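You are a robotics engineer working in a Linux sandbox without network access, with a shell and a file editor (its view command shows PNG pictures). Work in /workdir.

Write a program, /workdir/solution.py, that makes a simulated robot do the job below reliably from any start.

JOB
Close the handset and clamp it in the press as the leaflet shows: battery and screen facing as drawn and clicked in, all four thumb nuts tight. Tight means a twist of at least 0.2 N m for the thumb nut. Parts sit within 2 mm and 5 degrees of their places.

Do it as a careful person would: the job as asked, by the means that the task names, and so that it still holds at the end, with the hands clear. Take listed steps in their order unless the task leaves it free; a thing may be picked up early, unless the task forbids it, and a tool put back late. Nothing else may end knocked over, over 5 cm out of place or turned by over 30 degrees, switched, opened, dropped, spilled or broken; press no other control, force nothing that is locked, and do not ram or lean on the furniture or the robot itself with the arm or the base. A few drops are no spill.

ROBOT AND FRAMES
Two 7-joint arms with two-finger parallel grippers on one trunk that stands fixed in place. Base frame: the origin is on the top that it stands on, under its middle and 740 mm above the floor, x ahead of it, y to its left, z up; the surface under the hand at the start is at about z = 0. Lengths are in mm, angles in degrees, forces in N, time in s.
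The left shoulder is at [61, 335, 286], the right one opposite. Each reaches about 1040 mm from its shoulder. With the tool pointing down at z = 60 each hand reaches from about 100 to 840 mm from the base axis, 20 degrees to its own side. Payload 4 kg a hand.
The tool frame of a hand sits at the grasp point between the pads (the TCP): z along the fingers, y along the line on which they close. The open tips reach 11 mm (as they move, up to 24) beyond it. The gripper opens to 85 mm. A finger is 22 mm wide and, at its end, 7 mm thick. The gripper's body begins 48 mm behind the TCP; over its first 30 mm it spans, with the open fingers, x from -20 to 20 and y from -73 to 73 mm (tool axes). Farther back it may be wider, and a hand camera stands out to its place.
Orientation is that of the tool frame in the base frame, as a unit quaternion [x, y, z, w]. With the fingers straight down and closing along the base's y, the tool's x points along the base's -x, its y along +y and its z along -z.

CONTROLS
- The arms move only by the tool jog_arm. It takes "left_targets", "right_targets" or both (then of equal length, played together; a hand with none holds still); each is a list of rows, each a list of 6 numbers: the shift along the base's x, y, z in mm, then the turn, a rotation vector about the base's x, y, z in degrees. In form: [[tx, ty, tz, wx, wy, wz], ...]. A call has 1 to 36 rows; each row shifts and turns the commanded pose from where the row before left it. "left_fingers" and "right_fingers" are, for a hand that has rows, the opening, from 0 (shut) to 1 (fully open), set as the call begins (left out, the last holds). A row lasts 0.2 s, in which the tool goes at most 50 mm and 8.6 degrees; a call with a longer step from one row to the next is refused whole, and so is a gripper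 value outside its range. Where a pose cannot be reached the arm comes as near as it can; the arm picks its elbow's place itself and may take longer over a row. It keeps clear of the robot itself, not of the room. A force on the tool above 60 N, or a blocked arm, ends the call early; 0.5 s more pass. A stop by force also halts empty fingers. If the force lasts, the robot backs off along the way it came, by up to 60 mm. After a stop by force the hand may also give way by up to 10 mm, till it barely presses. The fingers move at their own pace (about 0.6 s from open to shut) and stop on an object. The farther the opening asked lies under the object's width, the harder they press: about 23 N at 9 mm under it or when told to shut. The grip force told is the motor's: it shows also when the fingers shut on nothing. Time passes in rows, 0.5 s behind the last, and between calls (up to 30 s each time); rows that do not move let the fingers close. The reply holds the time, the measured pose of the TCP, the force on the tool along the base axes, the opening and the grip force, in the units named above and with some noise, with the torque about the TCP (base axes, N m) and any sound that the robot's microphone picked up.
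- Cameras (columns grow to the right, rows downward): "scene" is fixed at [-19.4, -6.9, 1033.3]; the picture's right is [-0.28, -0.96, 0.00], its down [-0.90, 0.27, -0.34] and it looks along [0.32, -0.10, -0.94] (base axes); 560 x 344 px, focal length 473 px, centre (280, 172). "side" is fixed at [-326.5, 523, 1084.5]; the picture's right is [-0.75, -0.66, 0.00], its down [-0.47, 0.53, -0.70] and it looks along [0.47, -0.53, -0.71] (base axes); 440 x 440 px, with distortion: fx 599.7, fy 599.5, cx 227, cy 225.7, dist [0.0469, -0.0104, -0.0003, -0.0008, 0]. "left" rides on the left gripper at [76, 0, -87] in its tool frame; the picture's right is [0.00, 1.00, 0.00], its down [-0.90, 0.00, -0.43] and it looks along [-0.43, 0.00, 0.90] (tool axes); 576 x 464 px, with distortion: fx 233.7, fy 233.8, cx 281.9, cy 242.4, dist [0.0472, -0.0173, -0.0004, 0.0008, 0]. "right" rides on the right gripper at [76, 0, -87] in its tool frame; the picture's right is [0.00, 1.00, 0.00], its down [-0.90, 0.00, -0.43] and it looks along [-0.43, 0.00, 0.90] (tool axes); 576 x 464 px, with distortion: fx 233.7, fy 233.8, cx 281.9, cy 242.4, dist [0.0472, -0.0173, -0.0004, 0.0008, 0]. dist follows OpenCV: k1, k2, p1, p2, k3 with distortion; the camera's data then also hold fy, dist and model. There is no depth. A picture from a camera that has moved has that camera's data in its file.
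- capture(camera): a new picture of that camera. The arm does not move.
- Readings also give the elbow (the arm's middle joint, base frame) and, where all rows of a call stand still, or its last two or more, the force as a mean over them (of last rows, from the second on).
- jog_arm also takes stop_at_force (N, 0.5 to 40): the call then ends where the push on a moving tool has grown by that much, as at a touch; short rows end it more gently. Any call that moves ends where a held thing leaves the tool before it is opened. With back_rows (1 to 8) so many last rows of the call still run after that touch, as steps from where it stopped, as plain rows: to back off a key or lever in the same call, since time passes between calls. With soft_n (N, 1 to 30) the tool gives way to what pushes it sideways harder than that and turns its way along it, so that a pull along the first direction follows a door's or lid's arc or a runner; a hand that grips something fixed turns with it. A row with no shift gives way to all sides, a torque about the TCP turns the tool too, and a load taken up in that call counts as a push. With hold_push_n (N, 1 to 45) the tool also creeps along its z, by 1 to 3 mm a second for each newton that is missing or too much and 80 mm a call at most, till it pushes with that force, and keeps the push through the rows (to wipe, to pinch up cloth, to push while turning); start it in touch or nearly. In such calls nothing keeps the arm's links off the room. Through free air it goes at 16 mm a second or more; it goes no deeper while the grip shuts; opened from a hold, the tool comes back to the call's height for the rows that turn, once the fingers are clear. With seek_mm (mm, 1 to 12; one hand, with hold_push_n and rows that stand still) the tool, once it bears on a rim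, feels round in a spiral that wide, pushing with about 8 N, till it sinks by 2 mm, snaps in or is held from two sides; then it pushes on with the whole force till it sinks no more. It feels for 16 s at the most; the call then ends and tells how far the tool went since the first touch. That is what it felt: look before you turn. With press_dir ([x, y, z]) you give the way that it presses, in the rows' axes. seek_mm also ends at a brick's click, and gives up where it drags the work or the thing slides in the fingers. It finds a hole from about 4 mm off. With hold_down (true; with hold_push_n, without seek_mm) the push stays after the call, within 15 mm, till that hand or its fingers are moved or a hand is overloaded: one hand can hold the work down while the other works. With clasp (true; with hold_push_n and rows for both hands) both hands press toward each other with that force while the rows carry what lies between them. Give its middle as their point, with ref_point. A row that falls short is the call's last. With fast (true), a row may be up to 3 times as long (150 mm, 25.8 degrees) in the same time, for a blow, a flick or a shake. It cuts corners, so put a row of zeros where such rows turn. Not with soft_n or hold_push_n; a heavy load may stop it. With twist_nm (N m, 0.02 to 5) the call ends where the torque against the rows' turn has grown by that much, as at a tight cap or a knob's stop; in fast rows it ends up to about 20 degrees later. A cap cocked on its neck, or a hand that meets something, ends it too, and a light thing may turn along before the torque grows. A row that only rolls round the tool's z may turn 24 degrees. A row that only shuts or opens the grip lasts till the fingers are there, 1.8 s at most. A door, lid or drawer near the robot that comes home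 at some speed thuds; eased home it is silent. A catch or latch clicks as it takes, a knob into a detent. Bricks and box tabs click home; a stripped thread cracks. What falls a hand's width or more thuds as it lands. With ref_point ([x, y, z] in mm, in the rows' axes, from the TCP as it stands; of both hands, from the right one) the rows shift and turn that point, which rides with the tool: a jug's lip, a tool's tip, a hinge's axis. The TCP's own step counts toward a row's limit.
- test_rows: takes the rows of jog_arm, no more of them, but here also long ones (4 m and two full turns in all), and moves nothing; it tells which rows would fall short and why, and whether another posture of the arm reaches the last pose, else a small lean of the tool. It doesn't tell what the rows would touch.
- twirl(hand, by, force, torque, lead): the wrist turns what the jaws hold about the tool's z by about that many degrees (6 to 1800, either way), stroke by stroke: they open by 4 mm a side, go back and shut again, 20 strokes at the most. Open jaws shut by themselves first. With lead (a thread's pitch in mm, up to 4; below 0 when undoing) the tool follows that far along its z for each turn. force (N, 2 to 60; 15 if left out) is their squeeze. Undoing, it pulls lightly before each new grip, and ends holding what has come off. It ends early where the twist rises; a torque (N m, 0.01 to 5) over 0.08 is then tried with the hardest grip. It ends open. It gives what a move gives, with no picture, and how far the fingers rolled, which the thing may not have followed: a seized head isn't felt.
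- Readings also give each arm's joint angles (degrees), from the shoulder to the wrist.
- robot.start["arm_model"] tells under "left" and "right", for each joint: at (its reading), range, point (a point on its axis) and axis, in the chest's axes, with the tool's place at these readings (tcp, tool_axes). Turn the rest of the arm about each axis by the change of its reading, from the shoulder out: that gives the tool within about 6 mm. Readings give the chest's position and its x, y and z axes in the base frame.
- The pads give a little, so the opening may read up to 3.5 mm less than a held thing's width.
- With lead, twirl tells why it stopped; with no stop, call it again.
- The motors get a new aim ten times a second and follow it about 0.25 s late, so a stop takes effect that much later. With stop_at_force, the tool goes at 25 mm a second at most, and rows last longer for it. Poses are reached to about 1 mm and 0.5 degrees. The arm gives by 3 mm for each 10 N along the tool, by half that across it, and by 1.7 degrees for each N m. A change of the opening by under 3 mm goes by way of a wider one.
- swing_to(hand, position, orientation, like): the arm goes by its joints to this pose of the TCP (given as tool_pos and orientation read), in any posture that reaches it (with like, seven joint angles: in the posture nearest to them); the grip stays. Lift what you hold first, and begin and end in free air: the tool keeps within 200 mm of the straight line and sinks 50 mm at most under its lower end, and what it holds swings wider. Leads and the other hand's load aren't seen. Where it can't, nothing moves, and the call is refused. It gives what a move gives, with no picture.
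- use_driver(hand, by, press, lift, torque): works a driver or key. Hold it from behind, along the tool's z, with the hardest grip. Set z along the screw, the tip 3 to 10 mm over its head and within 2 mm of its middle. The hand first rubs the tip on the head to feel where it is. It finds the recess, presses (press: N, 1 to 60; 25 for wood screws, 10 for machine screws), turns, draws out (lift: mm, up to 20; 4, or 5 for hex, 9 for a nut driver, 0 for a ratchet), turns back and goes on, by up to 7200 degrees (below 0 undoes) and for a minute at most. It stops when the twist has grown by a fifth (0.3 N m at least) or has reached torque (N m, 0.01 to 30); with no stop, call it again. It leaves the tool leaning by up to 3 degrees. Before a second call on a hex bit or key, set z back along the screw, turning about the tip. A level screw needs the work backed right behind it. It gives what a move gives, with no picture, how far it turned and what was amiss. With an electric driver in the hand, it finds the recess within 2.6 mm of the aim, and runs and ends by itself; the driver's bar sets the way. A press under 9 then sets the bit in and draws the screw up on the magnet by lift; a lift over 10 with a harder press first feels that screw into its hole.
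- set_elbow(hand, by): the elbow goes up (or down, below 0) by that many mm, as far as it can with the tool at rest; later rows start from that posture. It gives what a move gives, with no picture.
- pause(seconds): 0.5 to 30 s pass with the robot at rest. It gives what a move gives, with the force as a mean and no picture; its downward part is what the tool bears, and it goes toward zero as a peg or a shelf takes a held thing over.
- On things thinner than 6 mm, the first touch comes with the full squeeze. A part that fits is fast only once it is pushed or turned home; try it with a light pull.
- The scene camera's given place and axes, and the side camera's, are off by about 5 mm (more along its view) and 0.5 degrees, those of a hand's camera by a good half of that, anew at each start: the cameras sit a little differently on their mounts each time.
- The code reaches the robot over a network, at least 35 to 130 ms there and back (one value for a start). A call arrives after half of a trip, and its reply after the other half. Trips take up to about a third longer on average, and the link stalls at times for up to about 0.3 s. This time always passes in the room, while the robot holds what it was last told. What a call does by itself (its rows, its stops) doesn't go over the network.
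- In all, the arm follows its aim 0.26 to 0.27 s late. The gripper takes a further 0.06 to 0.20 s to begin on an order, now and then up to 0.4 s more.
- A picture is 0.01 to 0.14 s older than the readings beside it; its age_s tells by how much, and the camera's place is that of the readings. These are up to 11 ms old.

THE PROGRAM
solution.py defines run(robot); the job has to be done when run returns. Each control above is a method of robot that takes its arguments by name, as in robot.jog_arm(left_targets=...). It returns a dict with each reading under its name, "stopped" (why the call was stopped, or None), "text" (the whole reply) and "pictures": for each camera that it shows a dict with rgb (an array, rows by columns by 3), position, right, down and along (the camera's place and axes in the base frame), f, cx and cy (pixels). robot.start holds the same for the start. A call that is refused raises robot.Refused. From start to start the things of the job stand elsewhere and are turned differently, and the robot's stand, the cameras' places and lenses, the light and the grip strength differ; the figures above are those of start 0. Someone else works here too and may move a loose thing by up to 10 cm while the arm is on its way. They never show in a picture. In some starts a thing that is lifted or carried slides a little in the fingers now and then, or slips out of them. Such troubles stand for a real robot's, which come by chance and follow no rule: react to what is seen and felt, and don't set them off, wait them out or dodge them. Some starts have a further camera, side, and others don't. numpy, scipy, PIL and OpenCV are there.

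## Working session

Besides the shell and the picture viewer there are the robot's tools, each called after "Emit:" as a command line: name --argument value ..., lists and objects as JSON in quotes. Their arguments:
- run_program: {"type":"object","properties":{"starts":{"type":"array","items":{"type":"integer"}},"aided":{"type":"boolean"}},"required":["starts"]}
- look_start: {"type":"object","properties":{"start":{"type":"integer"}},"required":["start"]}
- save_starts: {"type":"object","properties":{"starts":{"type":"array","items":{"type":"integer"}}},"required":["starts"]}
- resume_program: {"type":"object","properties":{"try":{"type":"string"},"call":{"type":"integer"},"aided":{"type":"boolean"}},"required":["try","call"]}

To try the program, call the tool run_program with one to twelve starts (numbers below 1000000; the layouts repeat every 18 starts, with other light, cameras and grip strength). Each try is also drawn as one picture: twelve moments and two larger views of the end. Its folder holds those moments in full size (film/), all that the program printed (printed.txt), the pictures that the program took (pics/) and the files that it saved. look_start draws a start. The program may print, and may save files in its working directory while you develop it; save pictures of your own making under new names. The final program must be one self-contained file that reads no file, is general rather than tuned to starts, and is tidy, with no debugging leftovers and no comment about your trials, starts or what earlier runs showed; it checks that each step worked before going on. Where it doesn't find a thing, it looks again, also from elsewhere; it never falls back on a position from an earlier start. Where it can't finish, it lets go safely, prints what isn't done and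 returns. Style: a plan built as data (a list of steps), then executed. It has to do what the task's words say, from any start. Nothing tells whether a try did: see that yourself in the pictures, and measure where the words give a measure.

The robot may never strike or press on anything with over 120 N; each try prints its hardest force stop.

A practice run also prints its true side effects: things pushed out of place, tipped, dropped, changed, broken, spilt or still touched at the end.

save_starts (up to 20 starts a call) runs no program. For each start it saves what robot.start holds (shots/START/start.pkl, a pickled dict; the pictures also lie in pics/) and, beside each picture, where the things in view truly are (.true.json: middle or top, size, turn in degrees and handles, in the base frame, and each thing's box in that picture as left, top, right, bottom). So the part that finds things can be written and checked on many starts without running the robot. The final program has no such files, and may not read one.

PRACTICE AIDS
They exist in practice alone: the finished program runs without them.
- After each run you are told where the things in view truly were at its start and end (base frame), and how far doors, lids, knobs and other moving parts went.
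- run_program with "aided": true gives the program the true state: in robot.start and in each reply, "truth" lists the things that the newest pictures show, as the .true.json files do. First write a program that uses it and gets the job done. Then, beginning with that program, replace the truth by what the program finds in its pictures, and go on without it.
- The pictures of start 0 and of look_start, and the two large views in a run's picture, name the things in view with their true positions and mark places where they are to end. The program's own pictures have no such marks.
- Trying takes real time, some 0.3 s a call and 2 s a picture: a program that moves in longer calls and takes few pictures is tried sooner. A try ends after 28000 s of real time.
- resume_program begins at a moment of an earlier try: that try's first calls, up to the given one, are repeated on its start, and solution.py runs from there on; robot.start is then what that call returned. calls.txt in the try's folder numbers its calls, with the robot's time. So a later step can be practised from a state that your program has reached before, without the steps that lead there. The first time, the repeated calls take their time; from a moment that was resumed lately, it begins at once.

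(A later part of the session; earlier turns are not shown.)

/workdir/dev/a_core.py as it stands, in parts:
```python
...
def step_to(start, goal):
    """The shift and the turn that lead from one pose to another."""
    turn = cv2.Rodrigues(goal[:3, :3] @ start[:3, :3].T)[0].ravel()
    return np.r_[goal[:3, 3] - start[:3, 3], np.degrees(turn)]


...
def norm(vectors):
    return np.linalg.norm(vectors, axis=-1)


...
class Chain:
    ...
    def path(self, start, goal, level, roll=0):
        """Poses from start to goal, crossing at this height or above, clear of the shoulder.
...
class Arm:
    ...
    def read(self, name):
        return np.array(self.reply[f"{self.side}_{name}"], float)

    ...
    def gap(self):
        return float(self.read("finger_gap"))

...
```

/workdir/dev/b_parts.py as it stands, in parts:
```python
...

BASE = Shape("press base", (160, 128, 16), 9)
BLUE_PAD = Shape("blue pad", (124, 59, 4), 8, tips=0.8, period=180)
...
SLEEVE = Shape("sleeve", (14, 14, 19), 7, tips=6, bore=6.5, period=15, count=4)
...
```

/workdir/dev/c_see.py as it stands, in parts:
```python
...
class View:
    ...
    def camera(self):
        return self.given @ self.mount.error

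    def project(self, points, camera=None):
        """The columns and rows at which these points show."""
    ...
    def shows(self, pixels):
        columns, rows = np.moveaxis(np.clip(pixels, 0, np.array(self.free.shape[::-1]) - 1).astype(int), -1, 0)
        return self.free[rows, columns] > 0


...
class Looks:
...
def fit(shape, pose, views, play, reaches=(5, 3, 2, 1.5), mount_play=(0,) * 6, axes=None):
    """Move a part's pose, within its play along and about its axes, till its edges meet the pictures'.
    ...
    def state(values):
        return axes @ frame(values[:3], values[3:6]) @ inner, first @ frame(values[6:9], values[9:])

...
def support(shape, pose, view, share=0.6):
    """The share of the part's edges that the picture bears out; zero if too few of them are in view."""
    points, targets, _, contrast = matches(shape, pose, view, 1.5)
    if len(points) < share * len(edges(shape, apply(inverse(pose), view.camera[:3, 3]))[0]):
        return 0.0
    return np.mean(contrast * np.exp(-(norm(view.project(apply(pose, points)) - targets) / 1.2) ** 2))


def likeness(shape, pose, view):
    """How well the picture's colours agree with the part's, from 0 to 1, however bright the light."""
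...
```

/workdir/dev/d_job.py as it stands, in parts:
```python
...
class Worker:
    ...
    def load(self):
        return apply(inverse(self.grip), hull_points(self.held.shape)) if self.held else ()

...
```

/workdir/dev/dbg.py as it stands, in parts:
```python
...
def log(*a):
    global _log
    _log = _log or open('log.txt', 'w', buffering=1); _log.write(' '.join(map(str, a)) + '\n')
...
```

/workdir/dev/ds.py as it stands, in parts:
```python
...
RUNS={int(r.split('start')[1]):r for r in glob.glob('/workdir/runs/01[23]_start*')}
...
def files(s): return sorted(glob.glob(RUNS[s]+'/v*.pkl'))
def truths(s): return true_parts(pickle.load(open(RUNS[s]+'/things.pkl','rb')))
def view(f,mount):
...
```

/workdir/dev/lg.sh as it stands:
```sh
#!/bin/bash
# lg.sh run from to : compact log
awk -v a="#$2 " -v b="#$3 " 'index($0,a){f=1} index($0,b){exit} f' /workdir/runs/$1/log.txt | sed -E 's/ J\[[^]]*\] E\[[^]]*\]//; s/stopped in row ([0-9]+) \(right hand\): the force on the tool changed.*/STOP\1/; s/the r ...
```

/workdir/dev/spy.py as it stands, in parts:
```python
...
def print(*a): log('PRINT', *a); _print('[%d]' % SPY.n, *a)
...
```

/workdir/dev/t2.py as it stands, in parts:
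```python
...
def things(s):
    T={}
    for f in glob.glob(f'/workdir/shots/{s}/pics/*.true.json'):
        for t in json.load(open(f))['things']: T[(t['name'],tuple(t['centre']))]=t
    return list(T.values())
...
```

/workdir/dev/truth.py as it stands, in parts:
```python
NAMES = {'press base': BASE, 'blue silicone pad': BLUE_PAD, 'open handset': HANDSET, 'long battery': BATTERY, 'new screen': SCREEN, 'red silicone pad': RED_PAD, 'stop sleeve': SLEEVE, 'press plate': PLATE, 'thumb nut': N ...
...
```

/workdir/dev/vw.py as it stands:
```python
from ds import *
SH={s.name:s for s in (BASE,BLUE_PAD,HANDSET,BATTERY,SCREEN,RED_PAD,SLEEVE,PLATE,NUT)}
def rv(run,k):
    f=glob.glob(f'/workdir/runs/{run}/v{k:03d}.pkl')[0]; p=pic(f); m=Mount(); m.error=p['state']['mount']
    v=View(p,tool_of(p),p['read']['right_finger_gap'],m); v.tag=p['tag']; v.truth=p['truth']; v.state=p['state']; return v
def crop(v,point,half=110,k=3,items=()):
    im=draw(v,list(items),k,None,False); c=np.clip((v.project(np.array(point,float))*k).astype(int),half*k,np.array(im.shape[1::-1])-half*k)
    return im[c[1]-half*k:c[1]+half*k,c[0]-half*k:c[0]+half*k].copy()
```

```bash
cd /workdir/dev; grep -H "left the tool" ../runs/022_*/log.txt | sed -E 's/ J\[[^]]*\] E\[[^]]*\]//' | cut -c9-130; echo; ./lg.sh 022_start1 138 150 170;  ./lg.sh 022_start12 134 145 170; ./lg.sh 022_start5 154 165 170; ./lg.sh 022_start3 310 321 170
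```

```text
022_start17/log.txt:  #110 jog_a targ=1 t172/346 [343.6, -112.6, 59.7] h-0.1 tilt0.1 gap24.2 F[0 0 0] Tz0.03 stopped in ro

  #139 capture v025 confirm screen
@ confirm screen at [138.4  67.1  16. ] slope 0.0 err [0.4 0.1 0. ] yaw 0.2 ttilt 0
  #140 j1 t200/380 [137.8, 67.5, 59.2] h1.1 tilt0.3 gap70.7 F[0 0 0] 
  #141 j5 stop=6 t202/381 [138.0, 66.4, 33.8] h1.1 tilt0.2 gap70.7 F[ 0 -1 -1] 
  #142 j1 t202/382 [139.0, 66.3, 34.9] h1.1 tilt0.3 gap71.1 F[1 0 0] 
  #143 j1 t203/383 [138.7, 67.0, 33.4] h1.1 tilt0.3 gap70.8 F[ 0  0 -1] 
  #144 j1 t204/383 [139.0, 67.3, 34.8] h1.1 tilt0.3 gap70.8 F[0 0 0] 
  #145 j1 t205/384 [137.0, 67.5, 34.6] h1.1 tilt0.4 gap70.8 F[0 1 0] 
  #146 j1 t206/384 [138.7, 67.1, 33.0] h1.3 tilt0.2 gap70.8 F[0 0 0] 
  #147 j1 t206/385 [138.8, 68.0, 34.9] h1.1 tilt0.4 gap71.1 F[0 1 0] 
  #148 j1 fing=50 t208/386 [138.9, 67.4, 35.2] h1.3 tilt0.4 gap50.5 F[ 0 -1  1] 
SETBACK in pick the fingers do not hold the screen
SETBACK in bring the fingers do not hold the screen
PRINT click the screen in: the fingers do not hold the screen
  #149 j1 fing=60 t208/387 [138.9, 68.4, 34.6] h1.3 tilt0.4 gap60.3 F[0 0 1] 
  #134 capture v025 confirm screen
@ confirm screen at [236.9 172.8  16. ] slope 0.0 err [-0.1 -0.2  0. ] yaw 0.2 ttilt 0
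  #135 j1 t199/396 [236.4, 174.3, 58.5] h-3.9 tilt0.0 gap71.8 F[1 1 0] 
  #136 j5 stop=6 t200/397 [236.1, 173.3, 33.3] h-3.4 tilt0.4 gap71.8 F[0 0 0] 
  #137 j1 t201/398 [236.5, 172.3, 34.1] h-3.9 tilt0.1 gap71.8 F[0 0 0] 
  #138 j1 t202/398 [236.5, 172.3, 34.2] h-3.9 tilt0.1 gap71.8 F[0 0 0] 
  #139 j1 t203/399 [238.4, 172.3, 32.9] h-3.9 tilt0.1 gap71.8 F[0 0 0] 
  #140 j1 t204/399 [236.1, 173.3, 35.0] h-3.9 tilt0.5 gap71.8 F[0 0 0] 
  #141 j1 t205/400 [237.8, 173.6, 33.9] h-3.9 tilt0.1 gap71.8 F[-1  0  0] 
  #142 j1 t205/401 [236.9, 173.1, 35.0] h-3.9 tilt0.0 gap71.8 F[ 0 -1  0] 
  #143 j1 fing=50 t206/402 [237.1, 172.9, 35.3] h-3.9 tilt0.6 gap50.9 F[1 1 1] 
SETBACK in pick the fingers do not hold the screen
SETBACK in bring the fingers do not hold the screen
PRINT click the screen in: the fingers do not hold the screen
  #144 j1 fing=61 t208/403 [237.1, 172.2, 34.6] h-3.4 tilt0.1 gap61.0 F[0 0 0] 
  #154 j1 t214/386 [257.8, -54.4, 62.5] h0.2 tilt0.0 gap0.1 F[-1  0  1] 
  #155 j1 t215/386 [259.4, -53.4, 101.7] h0.2 tilt0.1 gap0.1 F[0 1 0] 
=== lay the red pad on the screen  (call 155, t 215)
  #156 j7 fing=71 t217/388 [370.9, 163.3, 81.4] h1.9 tilt0.5 gap71.3 F[ 0  0 -1] 
  #158 capture v028 confirm red pad
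@ confirm red pad at [370.7 162.8  16.5] slope 0.0 err [-0.3 -0.2  0. ] yaw -0.4 ttilt 0
  #159 j1 t219/390 [370.1, 160.7, 58.3] h1.4 tilt0.1 gap71.3 F[ 0 -1  0] 
  #160 j5 stop=6 t221/391 [371.2, 163.4, 35.5] h1.4 tilt0.2 gap71.3 F[0 0 0] 
  #161 j1 t222/392 [370.1, 163.7, 33.7] h1.9 tilt0.4 gap71.3 F[0 0 0] 
  #162 j1 t222/392 [371.1, 162.9, 34.3] h1.9 tilt0.3 gap71.3 F[0 1 0] 
  #163 j1 fing=50 t223/393 [372.9, 163.7, 36.6] h1.5 tilt0.5 gap50.2 F[2 1 2] 
SETBACK in pick the fingers do not hold the red pad
SETBACK in bring the fingers do not hold the red pad
PRINT lay the red pad on the screen: the fingers do not hold the red pad
  #164 j1 fing=60 t224/394 [370.7, 162.3, 34.6] h1.5 tilt0.2 gap60.9 F[0 0 0] 
  #311 capture v056 confirm sleeve
@ confirm sleeve at [ 153.5 -234.1    9.5] slope 0.0 err [-1.5 -1.1  0. ] yaw 0.0 ttilt 0
  #312 j1 t455/680 [169.7, -218.0, 49.2] h45.0 tilt26.9 gap31.5 F[0 0 1] 
  #313 j5 stop=6 t457/682 [161.4, -227.2, 27.7] h44.9 tilt27.2 gap31.5 F[-1  0  0] 
  #314 j1 t457/683 [160.8, -226.7, 27.4] h45.5 tilt26.9 gap31.5 F[-1  0  0] 
  #315 j1 t458/684 [162.4, -227.3, 26.5] h44.7 tilt27.2 gap31.5 F[ 0 -1  0] 
  #316 j1 t459/685 [161.0, -226.3, 28.3] h45.2 tilt26.9 gap31.5 F[-1  0  0] 
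  #317 j1 t460/686 [162.3, -226.3, 27.2] h45.1 tilt27.0 gap31.5 F[ 0 -1  0] 
  #318 j1 t461/686 [160.8, -226.4, 27.1] h45.1 tilt27.0 gap31.5 F[0 0 0] 
  #319 j1 fing=5 t462/687 [160.8, -226.4, 27.1] h44.6 tilt27.0 gap5.9 F[0 1 0] 
SETBACK in pick the fingers do not hold the sleeve
SETBACK in bring the fingers do not hold the sleeve
PRINT put sleeve 4 on its stud: the fingers do not hold the sleeve
  #320 j1 fing=16 t463/688 [161.1, -226.5, 28.0] h44.6 tilt27.0 gap15.6 F[0 0 0] 
```

```bash
cd /workdir/dev; ./lg.sh 022_start8 86 112 170; echo;  ./lg.sh 022_start1 348 385 170
```

```text
  #86 j1 fing=50 t134/307 [401.2, 83.2, 35.2] h-3.6 tilt0.2 gap58.9 F[-1  1  0] 
  #87 j2 t135/308 [399.0, 80.6, 82.3] h-3.1 tilt0.1 gap58.9 F[ 1  0 -2] 
  #88 j4 t137/309 [345.9, -55.2, 97.3] h-0.3 tilt0.4 gap58.9 F[-1  0  0] 
  #90 capture v020 gauge open handset
@ gauge open handset change [-0.3  0.3  0.4 -0.2 -0.3 -0.1] at [345.5 -55.1  79.2] slope 0.2 err [ 0.5 -0.1 -0.3] yaw -0.4 ttilt 0
  #91 j1 t139/311 [347.5, -53.5, 53.8] h0.1 tilt0.3 gap58.9 F[-1  0 -1] 
  #92 j1 t139/312 [345.8, -53.9, 57.2] h0.1 tilt0.3 gap58.9 F[ 0  1 -1] 
  #93 j1 t140/313 [346.6, -54.5, 57.2] h0.1 tilt0.7 gap58.9 F[ 0  0 -1] 
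  #94 j7 stop=7 t142/314 [346.6, -54.6, 50.8] h0.1 tilt0.6 gap58.9 F[ 0 -2 -1] STOP5
@ lower short 9.7
  #95 j3 hold=5 seek=4 pres=[0, 0, -1] t145/317 [345.8, -54.7, 44.9] h0.1 tilt1.2 gap58.9 F[ 0 -1  0] went: [-0.7, -0.4, -5.3] | stopped in row 3 (right hand): it sank an
  #96 j3 stop=7 t146/319 [346.0, -54.5, 44.8] h0.1 tilt1.3 gap58.9 F[ 0  1 -1] STOP3
@ lower short 3.7
PRINT lay the open handset on the pad: the open handset did not go down into its place
  #97 j10 stop=10 t149/321 [345.8, -56.5, 92.0] h0.1 tilt1.3 gap58.9 F[ 0  0 -1] 
  #99 capture v021 check_press open handset
@ check_press 
@ recover 
  #100 j1 t150/324 [347.0, -53.7, 96.6] h0.2 tilt0.3 gap58.9 F[0 0 0] 
  #102 capture v022 gauge open handset
@ gauge open handset change [ 0.1 -0.  -0.9  0.1  1.8  0.1] at [346.8 -53.9  79.8] slope 1.4 err [0.8 0.1 2.3] yaw 0.1 ttilt 2
  #103 j2 t153/327 [346.2, -54.2, 56.8] h0.0 tilt1.2 gap58.9 F[ 0 -1 -1] 
  #104 j1 t153/327 [346.7, -54.1, 55.2] h0.0 tilt1.6 gap58.9 F[ 0  0 -1] 
  #105 j7 stop=7 t155/329 [347.2, -53.4, 50.8] h0.1 tilt1.6 gap58.9 F[-1  0  0] STOP4
@ lower short 10.6
  #106 j3 hold=5 seek=4 pres=[0, 0, -1] t160/335 [346.2, -54.3, 39.9] h-0.0 tilt1.9 gap58.9 F[ 0 -1  0] went: [-1.1, -0.7, -10.6] | stopped in row 3 (right hand): it sank
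  #107 j2 stop=7 t161/336 [346.2, -54.3, 39.8] h0.1 tilt1.9 gap58.9 F[1 0 0] STOP2
@ lower short -0.4
  #108 j1 fing=67 t162/338 [346.4, -55.2, 39.8] h0.1 tilt1.9 gap67.5 F[ 0  0 -1] 
  #109 j2 t163/338 [347.3, -55.4, 89.7] h0.1 tilt1.7 gap67.5 F[1 0 0] 
  #111 capture v023 inspect open handset
@   measure score 0.65 err [-0.6 -0.2  0.   0.   0.   0.1]
@ inspect open handset off [-0.6 -0.2  0.   0.   0.   0.1] at [345.4 -54.9  23.5] slope 0.0 err [0.4 0.1 0. ] yaw 0.1 ttilt 0
=== click the battery in  (call 111, t 164)

  #348 j1 t483/744 [357.4, -336.8, 49.5] h-3.4 tilt0.5 gap40.0 F[0 0 0] 
  #349 j1 t484/744 [357.9, -336.5, 49.4] h-3.4 tilt0.3 gap40.0 F[0 0 0] 
  #350 j1 fing=19 t485/746 [357.9, -336.4, 49.3] h-3.9 tilt0.3 gap27.9 F[1 0 3] 
  #351 j2 t486/747 [356.8, -336.0, 96.8] h-3.4 tilt0.3 gap27.9 F[ 0  0 -1] 
  #352 j6 t488/750 [295.7, -156.8, 136.4] h15.1 tilt0.3 gap27.9 F[ 0  1 -2] 
  #354 capture v056 gauge clear plate
@ gauge clear plate change [-0.4 -0.  -1.1 -0.1  1.5 -0.7] at [ 295.  -156.8   97. ] slope 1.3 err [0.  0.2 1. ] yaw 0.7 ttilt 0
  #355 j1 t490/753 [296.8, -154.3, 96.6] h14.6 tilt1.2 gap27.9 F[ 0  0 -3] 
  #356 j8 stop=7 t492/756 [297.2, -153.8, 81.4] h14.5 tilt1.3 gap27.9 F[ 0  0 -2] STOP8
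@ lower short 2.9
  #357 j3 hold=5 seek=4 pres=[0, 0, -1] t498/772 [295.5, -153.6, 80.1] h14.4 tilt1.2 gap27.9 F[ 0 -1 -1] went: [-2.0, 0.2, -0.5] | stopped in row 3 (right hand): it sank 
  #358 j2 stop=7 t500/774 [295.4, -153.6, 80.1] h14.4 tilt1.2 gap27.9 F[ 1  0 -1] STOP2
@ lower short 1.6
PRINT lay the clear plate on: the clear plate did not go down into its place
  #359 j10 stop=10 t503/778 [294.2, -153.2, 128.4] h14.4 tilt1.2 gap27.9 F[-2  0 -2] 
  #361 capture v057 check_press clear plate
  #362 j3 t506/782 [256.7, -176.5, 190.5] h30.2 tilt0.1 gap27.9 F[ 0  0 -3] 
  #364 capture v058 check_press clear plate
  #365 j9 t510/787 [301.6, -452.6, 248.2] h-30.0 tilt0.3 gap27.9 F[ 0  0 -2] 
  #367 capture v059 find_press clear plate
  #368 j9 t514/793 [300.4, -147.9, 250.9] h30.1 tilt0.4 gap27.9 F[-1  0 -1] 
  #370 capture v060 find_press clear plate
  #371 j8 t518/797 [298.6, 130.0, 249.6] h59.7 tilt0.1 gap27.9 F[-1  0 -1] 
  #373 capture v061 find_press clear plate
  #374 j16 t524/804 [303.1, -449.0, 251.8] h15.1 tilt0.2 gap27.9 F[ 0  0 -2] 
  #376 capture v062 find_press clear plate
  #377 j8 t528/811 [253.4, -178.6, 188.3] h29.9 tilt0.3 gap27.9 F[ 0  0 -2] 
  #379 capture v063 find_press clear plate
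  #380 j12 t532/816 [317.8, -194.5, 106.4] h120.2 tilt0.2 gap27.9 F[ 0  0 -1] 
  #382 capture v064 find_press clear plate
  #383 j12 t536/821 [256.9, -177.7, 103.7] h30.2 tilt0.2 gap27.9 F[ 0  0 -2] 
```

```bash
cd /workdir/dev; for s in 1 12 5 3; do echo "-- $s"; grep "^@    \|^@ survey" ../runs/022_start$s/log.txt | sed -E 's/^@ +//; s/ cpu.*//; s/slope/s/; s/score //' | awk '/^survey/{printf "\n"; next}{printf "%s; ",$0}' | sed -E 's/\.[0-9] /  /g; s/ +/ /g' | cut -c1-700; done; echo; grep -c snap ../runs/022_start*/log.txt | tr '\n' ' '; ./lg.sh 022_start12 294 303;  ./lg.sh 022_start9 238 247
```

```text
-- 1

blue pad [140 -22 16. ] s 0 0.93 n7; open handset [287. -20 17.5] s 0 0.68 n9; battery [210 144. 16. ] s 0 0.74 n4; screen [137 67 16. ] s 0 0.87 n4; red pad [285 70 16.5] s 0 0.97 n4; clear plate [ 357 -336. 9. ] s 0 0.94 n7; thumb nut [ 196 -306 12.5] s 0 0.63 n11; thumb nut [ 417 -179 7.5] s 0 0.58 n10; thumb nut [ 364 -466. 7.5] s 0 0.55 n6; thumb nut [ 118 -200 7.5] s 0 0.46 n10; sleeve [ 221 -403 14.5] s 0 0.72 n5; sleeve [ 128 -162 9.5] s 0 0.71 n9; sleeve [ 2 -433 9.5] s 0 0.66 n4; sleeve [ 80 -445 9.5] s 0 0.57 n5; 
screen [138 54 16. ] s 0 0.87 n4; red pad [285 70 16.5] s 0 0.97 n4; clear plate [ 357 -336 9. ] s 0 0.93 n6; thumb nut [ 417 -179 7.5] s 0 0.59 n7; thumb nut [ 196 -306 12.5] s 0 0.56 n8; thumb nut [ 364 -466 7.5] s 0 0.49 n5; thumb nut [ 119. -200 7.5] s 0 0.41 n7; sleeve [ 128 -162 9.5] s 0 0.69 n7; sleeve [ 221 -403 14.5] s 0 0.67 n4; sleeve [ 2 -433 9.5] s 0 0.62 n3; sleeve [ 80 -445 9.5] s 0 0.55 n3; 
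thumb nut [ 417 -179 7.5] s 0 0.58 n7; thumb nut [ 364 -466. 7.5] s 0 0.51 n5; thumb nut [ 119. -200 7.5] s 0 0.42 n7; thumb nut [ 196 -306 12.5] s 0 0.40 n7; 
-- 12

blue pad [230 83 16. ] s 0 0.95 n9; open handset [377 73 17.5] s 0 0.83 n7; battery [315. 243 16. ] s 0 0.76 n4; screen [236 173. 16. ] s 0 0.88 n3; red pad [383 163 16.5] s 0 0.97 n4; clear plate [ 419 -302. 9. ] s 0 0.82 n6; thumb nut [ 239 -175 12.5] s 0 0.77 n13; thumb nut [ 271 -313 12.5] s 0 0.75 n5; thumb nut [134 -97 7.5] s 0 0.73 n8; thumb nut [ 76 -249 7.5] s 0 0.52 n7; sleeve [476 -55 9.5] s 0 0.85 n11; sleeve [ 224 -279. 14.5] s 0 0.83 n6; sleeve [ 311. -191 14.5] s 0 0.76 n10; sleeve [ 298 -368. 7.7] s 86 0.74 n4; 
screen [238 183 16. ] s 0 0.86 n4; red pad [383 163 16.5] s 0 0.93 n3; clear plate [ 419 -302 9. ] s 0 0.86 n5; thumb nut [ 240. -174 12.5] s 0 0.77 n7; thumb nut [ 271 -313 12.5] s 0 0.74 n5; thumb nut [134 -97 7.5] s 0 0.68 n5; thumb nut [ 76 -249 7.5] s 0 0.50 n6; sleeve [476 -55 9.5] s 0 0.87 n7; sleeve [ 224 -278 14.5] s 0 0.84 n5; sleeve [ 311 -190 14.5] s 0 0.80 n7; sleeve [ 298 -368 6.5] s 87 0.74 n3; 
clear plate [ 419 -302 9. ] s 0 0.84 n5; thumb nut [ 240 -174 12.5] s 0 0.79 n7; thumb nut [ 271 -313 12.5] s 0 0.74 n5; thumb nut [134 -97 7.5] s 0 0.69 n5; thumb nut [ 76 -249 7.5] s 0 0.52 n6; sleeve [ 397 -395 4.7] s 89 0.58 n4; 
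clear plate [ 420. -302 9. ] s 0 0.84 n5; thumb nut [ 240. -174 12.5] s 0 0.78 n7; thumb nut [ 271 -314. 12.5] s 0 0.75 n5; thumb nut [134 -97 7.5] s 0 0.71 n5; thumb nut [ 76 -249 7.5] s 0 0.52 n6; sleeve [ 406 -395 5.1] s 88 0.58 n4; 
-- 5

blue pad [226 69. 16. ] s 0 0.96 n7; open handset [373 73 17.5] s 0 0.72 n6; battery [295. 236 16. ] s 0 0.76 n4; screen [223 158 16. ] s 0 0.92 n4; red pad [371 163. 16.5] s 0 0.93 n4; clear plate [ 373 -239 9. ] s 0 0.90 n7; thumb nut [ 108 -118 7.5] s 0 0.67 n9; thumb nut [ 108 -239 7.5] s 0 0.52 n7; thumb nut [ 252 -253. 12.5] s 0 0.50 n6; thumb nut [ 20 -216 7.5] s 0 0.50 n5; sleeve [408 -85 10.9] s 1 0.93 n10; sleeve [ 195. -272 14.5] s 0 0.81 n7; sleeve [ 97 -15 9.5] s 0 0.80 n9; sleeve [160 -12 9.5] s 0 0.79 n10; 
red pad [369 171 16.5] s 0 0.90 n3; clear plate [ 373 -239 9. ] s 0 0.93 n6; thumb nut [ 109 -118 7.5] s 0 0.59 n6; thumb nut [ 108 -238 7.5] s 0 0.48 n6; thumb nut [ 252 -252 12.5] s 0 0.46 n5; thumb nut [ 20 -216. 7.5] s 0 0.45 n4; sleeve [408 -85. 11. ] s 1 0.93 n5; sleeve [ 97 -15 9.5] s 0 0.83 n5; sleeve [ 194 -272 14.5] s 0 0.78 n5; sleeve [161 -13 9.5] s 0 0.78 n6; 
-- 3

blue pad [279 15 16. ] s 0 0.95 n10; open handset [427 14 17.5] s 0 0.82 n7; battery [353 180. 16. ] s 0 0.70 n3; screen [279 104 16. ] s 0 0.92 n4; red pad [427 104 16.5] s 0 0.93 n4; clear plate [ 423 -290 9. ] s 0 0.93 n5; sleeve [ 154. -233 9.5] s 0 0.84 n8; sleeve [ 309 -389 14.5] s 0 0.82 n6; sleeve [193 -68 9.5] s 0 0.78 n11; sleeve [ 107 -161 9.5] s 0 0.72 n5; thumb nut [ 481 -135 7.5] s 0 0.82 n15; thumb nut [135 -87 7.5] s 0 0.80 n14; thumb nut [ 89 -207. 7.5] s 0 0.75 n13; 
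clear plate [ 423 -290 9. ] s 0 0.93 n4; sleeve [ 102 -283 9.5] s 0 0.82 n6; thumb nut [135 -87 7.5] s 0 0.78 n11; thumb nut [ 89 -207 7.5] s 0 0.76 n12; thumb nut [ 481 -135 7.5] s 0 0.74 n11; 

../runs/022_start0/log.txt:0 ../runs/022_start1/log.txt:2 ../runs/022_start10/log.txt:2 ../runs/022_start11/log.txt:2 ../runs/022_start12/log.txt:2 ../runs/022_start17/log.txt:1 ../runs/022_start3/log.txt:2 ../runs/022_start4/log.txt:2 ../runs/022_start5/log.txt:2 ../runs/022_start6/log.txt:2 ../runs/022_start8/log.txt:2 ../runs/022_start9/log.txt:2   #294 j3 hold=5 seek=4 pres=[0, 0, -1] t403/647 [293.3, -2.8, 45.0] h90.2 tilt13.8 gap13.8 F[0 0 0] went: [-0.3, -2.3, -33.9] | stopped in row 3 (right hand): it sank an
  #295 j1 fing=22 t404/649 [293.3, -2.8, 44.9] h90.2 tilt13.8 gap21.6 F[0 0 0] 
  #296 j2 t405/651 [293.0, -4.1, 95.6] h90.2 tilt13.6 gap21.6 F[0 1 0] 
  #298 capture v051 check_press 
@ check_press 
=== put sleeve 4 on its stud  (call 298, t 406)
  #299 j33 fing=32 t414/660 [296.0, -413.2, 57.0] h-92.9 tilt41.8 gap32.0 F[0 0 0] 
  #301 capture v052 confirm sleeve
SETBACK in confirm the sleeve is not where it was seen
SETBACK in pick the sleeve is not where it was seen
SETBACK in bring the sleeve is not where it was seen
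PRINT put sleeve 4 on its stud: the sleeve is not where it was seen
  #302 j1 fing=42 t416/663 [296.2, -413.1, 56.6] h-92.7 tilt41.8 gap42.0 F[ 0 -1  1] 
  #238 j1 t325/537 [242.7, -5.7, 84.1] h89.7 tilt0.3 gap13.2 F[0 0 1] 
  #239 j1 t326/538 [242.6, -5.8, 82.8] h90.2 tilt0.4 gap13.2 F[-1  0  1] 
  #240 j9 stop=4 t328/540 [242.5, -6.1, 79.2] h90.2 tilt0.4 gap13.2 F[0 0 0] STOP4
@ lower short 17.1
  #241 j3 hold=5 seek=4 pres=[0, 0, -1] t342/564 [243.6, -7.6, 46.2] h90.5 tilt0.1 gap13.2 F[0 1 1] went: [1.2, -1.0, 0.0] | stopped in row 3 (right hand): it sank and be
  #242 j1 fing=22 t343/565 [243.6, -7.6, 46.1] h90.5 tilt0.1 gap22.1 F[0 0 0] 
  #243 j2 t344/566 [242.8, -8.3, 95.2] h90.5 tilt0.3 gap22.1 F[0 1 1] 
  #245 capture v039 check_press 
@ check_press 
=== put sleeve 4 on its stud  (call 245, t 345)
SETBACK in pick there is no clear way for the hand
SETBACK in bring there is no clear way for the hand
PRINT put sleeve 4 on its stud: there is no clear way for the hand
  #246 j1 fing=32 t347/570 [242.8, -8.5, 94.4] h90.5 tilt0.1 gap31.9 F[0 0 0] 
```

```bash
cd /workdir/dev; python - <<'EOF'
import re,glob
rows=[]
for f in sorted(glob.glob('/workdir/runs/02[12]_start*/log.txt')):
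    L=open(f).read().split('\n'); name=None
    for i,l in enumerate(L):
        m=re.match(r'@ confirm (.*) at \[(.*?)\]',l)
        if m: name=m[1]; c=[float(x) for x in m[2].split()]
        if 'fing=50' in l and name:
            P=lambda l:[float(x) for x in re.search(r't\d+/\d+ \[(.*?)\]',l)[1].split(',')]
            a,b=P(L[i-1]),P(l); rows.append((name,round(a[2],1),round(b[2],1),round(a[1]-c[1],1),re.search(r'gap(\S+)',L[i-1])[1],re.search(r'gap(\S+)',l)[1],re.search(r'F\[.*?\]',l)[0],f.split('/')[3][4:]))
for n in ('screen','red pad','blue pad'):
    print(n); print('; '.join('%s>%s dy%s %s %s'%(r[1],r[2],r[3],r[5],r[7][5:] if float(r[5])<55 else '') for r in sorted(rows) if r[0]==n))
EOF
```

```text
screen
33.8>33.5 dy0.9 58.9 ; 33.8>33.6 dy0.4 59.3 ; 33.9>34.1 dy-0.3 58.9 ; 33.9>34.2 dy0.1 59.7 ; 33.9>34.3 dy0.4 59.1 ; 34.1>33.8 dy0.4 58.8 ; 34.1>34.1 dy0.1 58.7 ; 34.2>34.3 dy0.0 59.3 ; 34.3>34.3 dy-0.2 58.9 ; 34.6>34.7 dy0.4 58.6 ; 34.6>34.8 dy-0.3 58.7 ; 34.6>34.9 dy-0.3 59.3 ; 34.9>35.2 dy0.9 50.5 1; 35.0>35.3 dy0.3 50.9 12
red pad
33.7>34.2 dy0.0 58.8 ; 33.8>34.0 dy0.1 59.2 ; 33.8>34.1 dy-0.4 59.2 ; 33.8>34.3 dy-0.6 59.2 ; 34.0>33.9 dy0.4 59.0 ; 34.0>34.0 dy0.1 59.4 ; 34.0>34.2 dy-0.2 58.6 ; 34.0>34.3 dy-0.1 59.5 ; 34.3>34.4 dy0.3 59.3 ; 34.3>35.1 dy0.1 59.2 ; 34.3>36.6 dy0.1 50.2 5; 34.6>35.1 dy0.2 59.1 ; 34.9>34.9 dy0.2 59.4 
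blue pad
33.2>33.3 dy-0.4 58.8 ; 33.4>33.6 dy-0.1 59.2 ; 33.5>33.7 dy0.1 59.1 ; 33.5>33.7 dy0.4 59.0 ; 33.7>34.0 dy0.1 58.8 ; 33.8>33.8 dy-0.2 58.9 ; 33.8>34.0 dy-0.1 59.3 ; 33.9>33.9 dy0.2 59.2 ; 33.9>34.1 dy0.0 59.0 ; 34.0>34.1 dy-0.2 58.9 ; 34.1>34.1 dy0.1 59.1 ; 34.2>34.2 dy0.0 59.4 ; 34.7>34.9 dy0.2 58.6 ; 35.2>35.5 dy0.0 59.2 ; 37.0>40.4 dy0.1 50.5 1; 37.7>39.4 dy-0.5 50.5 1; 38.5>38.8 dy0.0 50.8 1
```

```bash
cd /workdir/dev; cat > /tmp/t.py <<'EOF'
import sys; sys.path.insert(0,'/workdir/dev')
from vw import *
v=rv('022_start12',52); P=[p for p in v.state['loose'] if p[0]=='sleeve'][0][1]
print(step_to(np.eye(4),P),support(SLEEVE,P,v),likeness(SLEEVE,P,v))
f=fit(SLEEVE,P,[v],(3,3,0,0,0,3),(3,2,1.5)); print(step_to(P,f),support(SLEEVE,f,v),likeness(SLEEVE,f,v), [t for t in v.truth if t['name']=='stop sleeve'])
ims=[crop(v,P[:3,3],50,4,[(SLEEVE,P)]),crop(v,P[:3,3],50,4)]
pt=np.array([265,-414,10.])
V=[rv('022_start3',k) for k in range(0,34)]
V=[v for v in V if v.tag.startswith(('survey','find')) and v.shows(v.project(pt)[None])[0]]
V.sort(key=lambda v:norm(v.camera[:3,3]-pt)); print([(v.camera[:3,3].round()) for v in V[:6]]); print([t for t in V[0].truth if t['name']=='thumb nut' and abs(t['centre'][0]-265)<3])
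ims+=[crop(v,pt,25,8) for v in V[:4]]
cv2.imwrite('/tmp/a.png',np.vstack([np.hstack(ims[:3]),np.hstack(ims[3:6])]))
EOF
python /tmp/t.py
```

```text
[ 298.64 -368.18    6.52  -69.58   73.01   66.06] 0.11925877910457945 0.404260205120337
[-0.28  0.07  1.05  0.    0.    0.  ] 0.1765019604591093 0.40472565355352796 [{'name': 'stop sleeve', 'centre': [298.0, -368.0, 7.0], 'size': [14.0, 14.0, 19.0], 'yaw': 178.0, 'tilt': 90, 'foot_top_z': [-3.0, 16.0]}, {'name': 'stop sleeve', 'centre': [293.0, -8.0, 26.0], 'size': [14.0, 14.0, 19.0], 'yaw': -177.0, 'tilt': 0, 'foot_top_z': [16.0, 35.0]}, {'name': 'stop sleeve', 'centre': [292.0, -103.0, 26.0], 'size': [14.0, 14.0, 19.0], 'yaw': -169.0, 'tilt': 0, 'foot_top_z': [16.0, 35.0]}, {'name': 'stop sleeve', 'centre': [396.0, -7.0, 26.0], 'size': [14.0, 14.0, 19.0], 'yaw': 176.0, 'tilt': 0, 'foot_top_z': [16.0, 35.0]}]
[array([ 285., -340.,  256.]), array([ 283., -316.,  254.]), array([ 176., -531.,  255.]), array([ 421., -469.,  257.]), array([ 438., -352.,  258.]), array([ 240., -445.,  318.])]
[{'name': 'thumb nut', 'centre': [265.0, -414.0, 10.0], 'size': [26.0, 26.0, 15.0], 'yaw': 17.0, 'tilt': 37, 'foot_top_z': [-6.0, 26.0]}]
```

View /tmp/a.png

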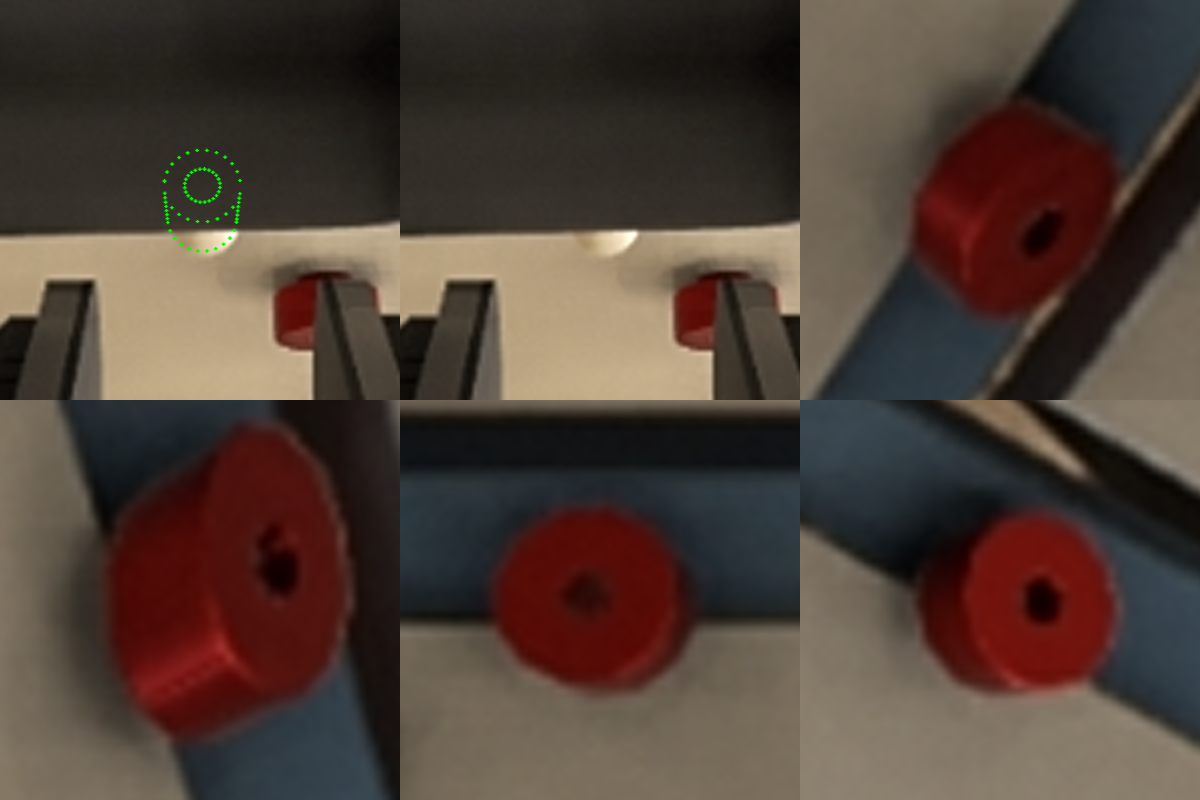

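```bash
cd /workdir/dev; cat > /tmp/t.py <<'EOF'
import sys; sys.path.insert(0,'/workdir/dev')
from vw import *
for s in range(18):
    T=pickle.load(open(RUNS[s]+'/things.pkl','rb')); B=[t for t in T if t['name']=='press base'][0]
    print(s,B['centre'][:2],[(t['name'][:7],tuple(int(x) for x in np.subtract(t['centre'],B['centre'])[:2]),[int(x) for x in t['size']],int(t['yaw'])) for t in T if t['name'] not in NAMES and t['name']!='leaflet'],[(t['name'][:5],t['tilt'],tuple(int(x) for x in np.subtract(t['centre'],B['centre'])[:2])) for t in T if t.get('tilt',0)>3 and t['name'] in NAMES])
EOF
python /tmp/t.py | sed "s/'//g; s/\.0//g"
```

```text
Traceback (most recent call last):
  File "/tmp/t.py", line 5, in <module>
    print(s,B['centre'][:2],[(t['name'][:7],tuple(int(x) for x in np.subtract(t['centre'],B['centre'])[:2]),[int(x) for x in t['size']],int(t['yaw'])) for t in T if t['name'] not in NAMES and t['name']!='leaflet'],[(t['name'][:5],t['tilt'],tuple(int(x) for x in np.subtract(t['centre'],B['centre'])[:2])) for t in T if t.get('tilt',0)>3 and t['name'] in NAMES])
                                                                                                                             ~^^^^^^^^
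KeyError: 'size'
```

View /workdir/start0/pics/000_side.png

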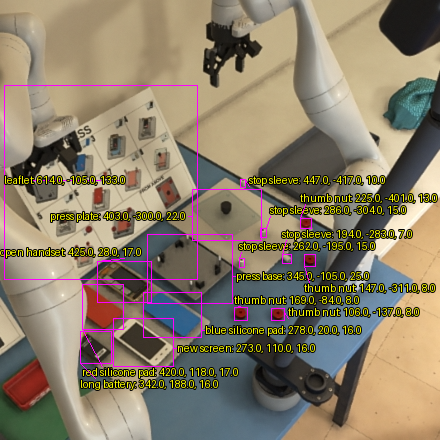

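```bash
cd /workdir/dev; cat > /tmp/t.py <<'EOF'
import sys; sys.path.insert(0,'/workdir/dev')
from vw import *
for s in range(18):
    T=pickle.load(open(RUNS[s]+'/things.pkl','rb')); B=[t for t in T if t['name']=='press base'][0]
    print(s,B['centre'][:2],[(t['name'][:7],tuple(int(x) for x in np.subtract(t['centre'],B['centre'])[:2]),[int(x) for x in t.get('size',[])],int(t.get('yaw',0))) for t in T if t['name'] not in NAMES and t['name']!='leaflet' and 'centre' in t],[(t['name'][:5],t['tilt'],tuple(int(x) for x in np.subtract(t['centre'],B['centre'])[:2])) for t in T if t.get('tilt',0)>3 and t['name'] in NAMES])
print({t['name'] for s in range(18) for t in pickle.load(open(RUNS[s]+'/things.pkl','rb'))})
print([t for t in T if 'size' not in t])
v=rv('022_start12',53); cv2.imwrite('/tmp/a.png',np.hstack([np.uint8(rv('022_start12',k).image[:,:,::-1]) for k in (53,61)]))
EOF
python /tmp/t.py | sed "s/'//g; s/\.0//g" | cut -c1-330
```

```text
0 [345, -105] [(grey cl, (5, -535), [350, 180, 30], -90), (yellow , (-208, -549), [], 0), (parts b, (8, -190), [226, 296, 5], -90), (clamped, (-20, 575), [104, 164, 28], -90), (parts b, (2, 201), [230, 296, 14], -87)] [(stop , 90, (-151, -178))]
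1 [295, -155] [(parts b, (8, -190), [226, 296, 5], -90), (grey cl, (5, -535), [350, 180, 30], -90), (parts b, (-83, 206), [230, 296, 14], -89)] [(thumb, 4, (69, -310))]
2 [345, -105] [(grey cl, (5, -535), [350, 180, 30], -90), (yellow , (-208, -549), [], 0), (parts b, (8, -190), [226, 296, 5], -90), (clamped, (-20, 575), [104, 164, 28], -90), (parts b, (8, 192), [230, 296, 14], -90)] []
3 [345, -105] [(grey cl, (5, -535), [350, 180, 30], -90), (yellow , (-208, -549), [], 0), (parts b, (8, -190), [226, 296, 5], -90), (clamped, (-20, 575), [104, 164, 28], -90), (parts b, (8, 192), [230, 296, 14], -90)] [(thumb, 37, (-80, -309))]
4 [345, -105] [(parts b, (8, -190), [226, 296, 5], -90), (grey cl, (5, -535), [350, 180, 30], -90), (yellow , (-208, -549), [], 0), (clamped, (-20, 575), [104, 164, 28], -90), (parts b, (-34, 209), [230, 296, 14], -89)] []
5 [295, -55] [(grey cl, (5, -535), [350, 180, 30], -90), (yellow , (-208, -549), [], 0), (parts b, (8, -190), [226, 296, 5], -90), (parts b, (2, 198), [230, 296, 14], -88)] []
6 [295, -105] [(grey cl, (5, -535), [350, 180, 30], -90), (parts b, (8, -190), [226, 296, 5], -90), (parts b, (8, 192), [230, 296, 14], -90)] []
7 [345, -405] [(red scr, (20, 425), [90, 70, 20], -90), (parts b, (8, -190), [226, 296, 5], -90), (parts b, (-7, 203), [230, 296, 14], -89), (clamped, (-20, 575), [104, 164, 28], -90)] []
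8 [345, -55] [(parts b, (-14, 214), [230, 296, 14], -93), (grey cl, (5, -535), [350, 180, 30], -90), (yellow , (-208, -549), [], 0), (parts b, (8, -190), [226, 296, 5], -90), (clamped, (-20, 575), [104, 164, 28], -90)] []
9 [295, -55] [(grey cl, (5, -535), [350, 180, 30], -90), (yellow , (-208, -549), [], 0), (parts b, (8, -190), [226, 296, 5], -90), (parts b, (-18, 197), [230, 296, 14], -89)] []
10 [345, -55] [(grey cl, (5, -535), [350, 180, 30], -90), (yellow , (-208, -549), [], 0), (parts b, (8, -190), [226, 296, 5], -90), (parts b, (8, 192), [230, 296, 14], -90)] []
11 [345, -105] [(grey cl, (5, -535), [350, 180, 30], -90), (yellow , (-208, -549), [], 0), (parts b, (8, -190), [226, 296, 5], -90), (clamped, (-20, 575), [104, 164, 28], -90), (parts b, (-32, 200), [230, 296, 14], -90)] [(thumb, 26, (-143, -307))]
12 [345, -55] [(grey cl, (5, -535), [350, 180, 30], -90), (yellow , (-208, -549), [], 0), (parts b, (8, -190), [226, 296, 5], -90), (clamped, (-20, 575), [104, 164, 28], -90), (parts b, (-37, 205), [230, 296, 14], -94)] [(stop , 90, (-47, -313))]
13 [295, -55] [(grey cl, (5, -535), [350, 180, 30], -90), (yellow , (-208, -549), [], 0), (parts b, (8, -190), [226, 296, 5], -90), (parts b, (8, 192), [230, 296, 14], -90)] []
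14 [345, -105] [(parts b, (2, 200), [230, 296, 14], -91), (grey cl, (5, -535), [350, 180, 30], -90), (yellow , (-208, -549), [], 0), (parts b, (2, -194), [226, 296, 5], -89), (clamped, (-20, 575), [104, 164, 28], -90)] []
15 [345, -205] [(parts b, (-85, 199), [230, 296, 14], -88), (parts b, (8, -190), [226, 296, 5], -90), (yellow , (-208, -549), [], 0), (red scr, (20, 425), [90, 70, 20], -90)] []
16 [345, -405] [(yellow , (-208, -549), [], 0), (parts b, (8, -190), [226, 296, 5], -90), (parts b, (-34, 215), [230, 296, 14], -91), (clamped, (-20, 575), [104, 164, 28], -90)] []
17 [345, -105] [(parts b, (8, -190), [226, 296, 5], -90), (grey cl, (5, -535), [350, 180, 30], -90), (yellow , (-208, -549), [], 0), (clamped, (-20, 575), [104, 164, 28], -90), (parts b, (-14, 210), [230, 296, 14], -94)] [(thumb, 24, (-148, -83))]
{new screen, open handset, red silicone pad, leaflet, thumb nut, grey cloth tray, yellow polishing cloth, red scrap tray, press plate, press base, blue silicone pad, stop sleeve, clamped phone, parts board, long battery}
[{name: yellow polishing cloth, centre: [137, -654, 14], corners: [[127, -510, 8], [103, -725, 17], [219, -709, 30], [194, -564, 4]], top_z: 43, own_corners: [[160, -639, 1], [153, -743, 1], [219, -709, 30], [139, -511, 1]], lies_open: 0.29}]
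```

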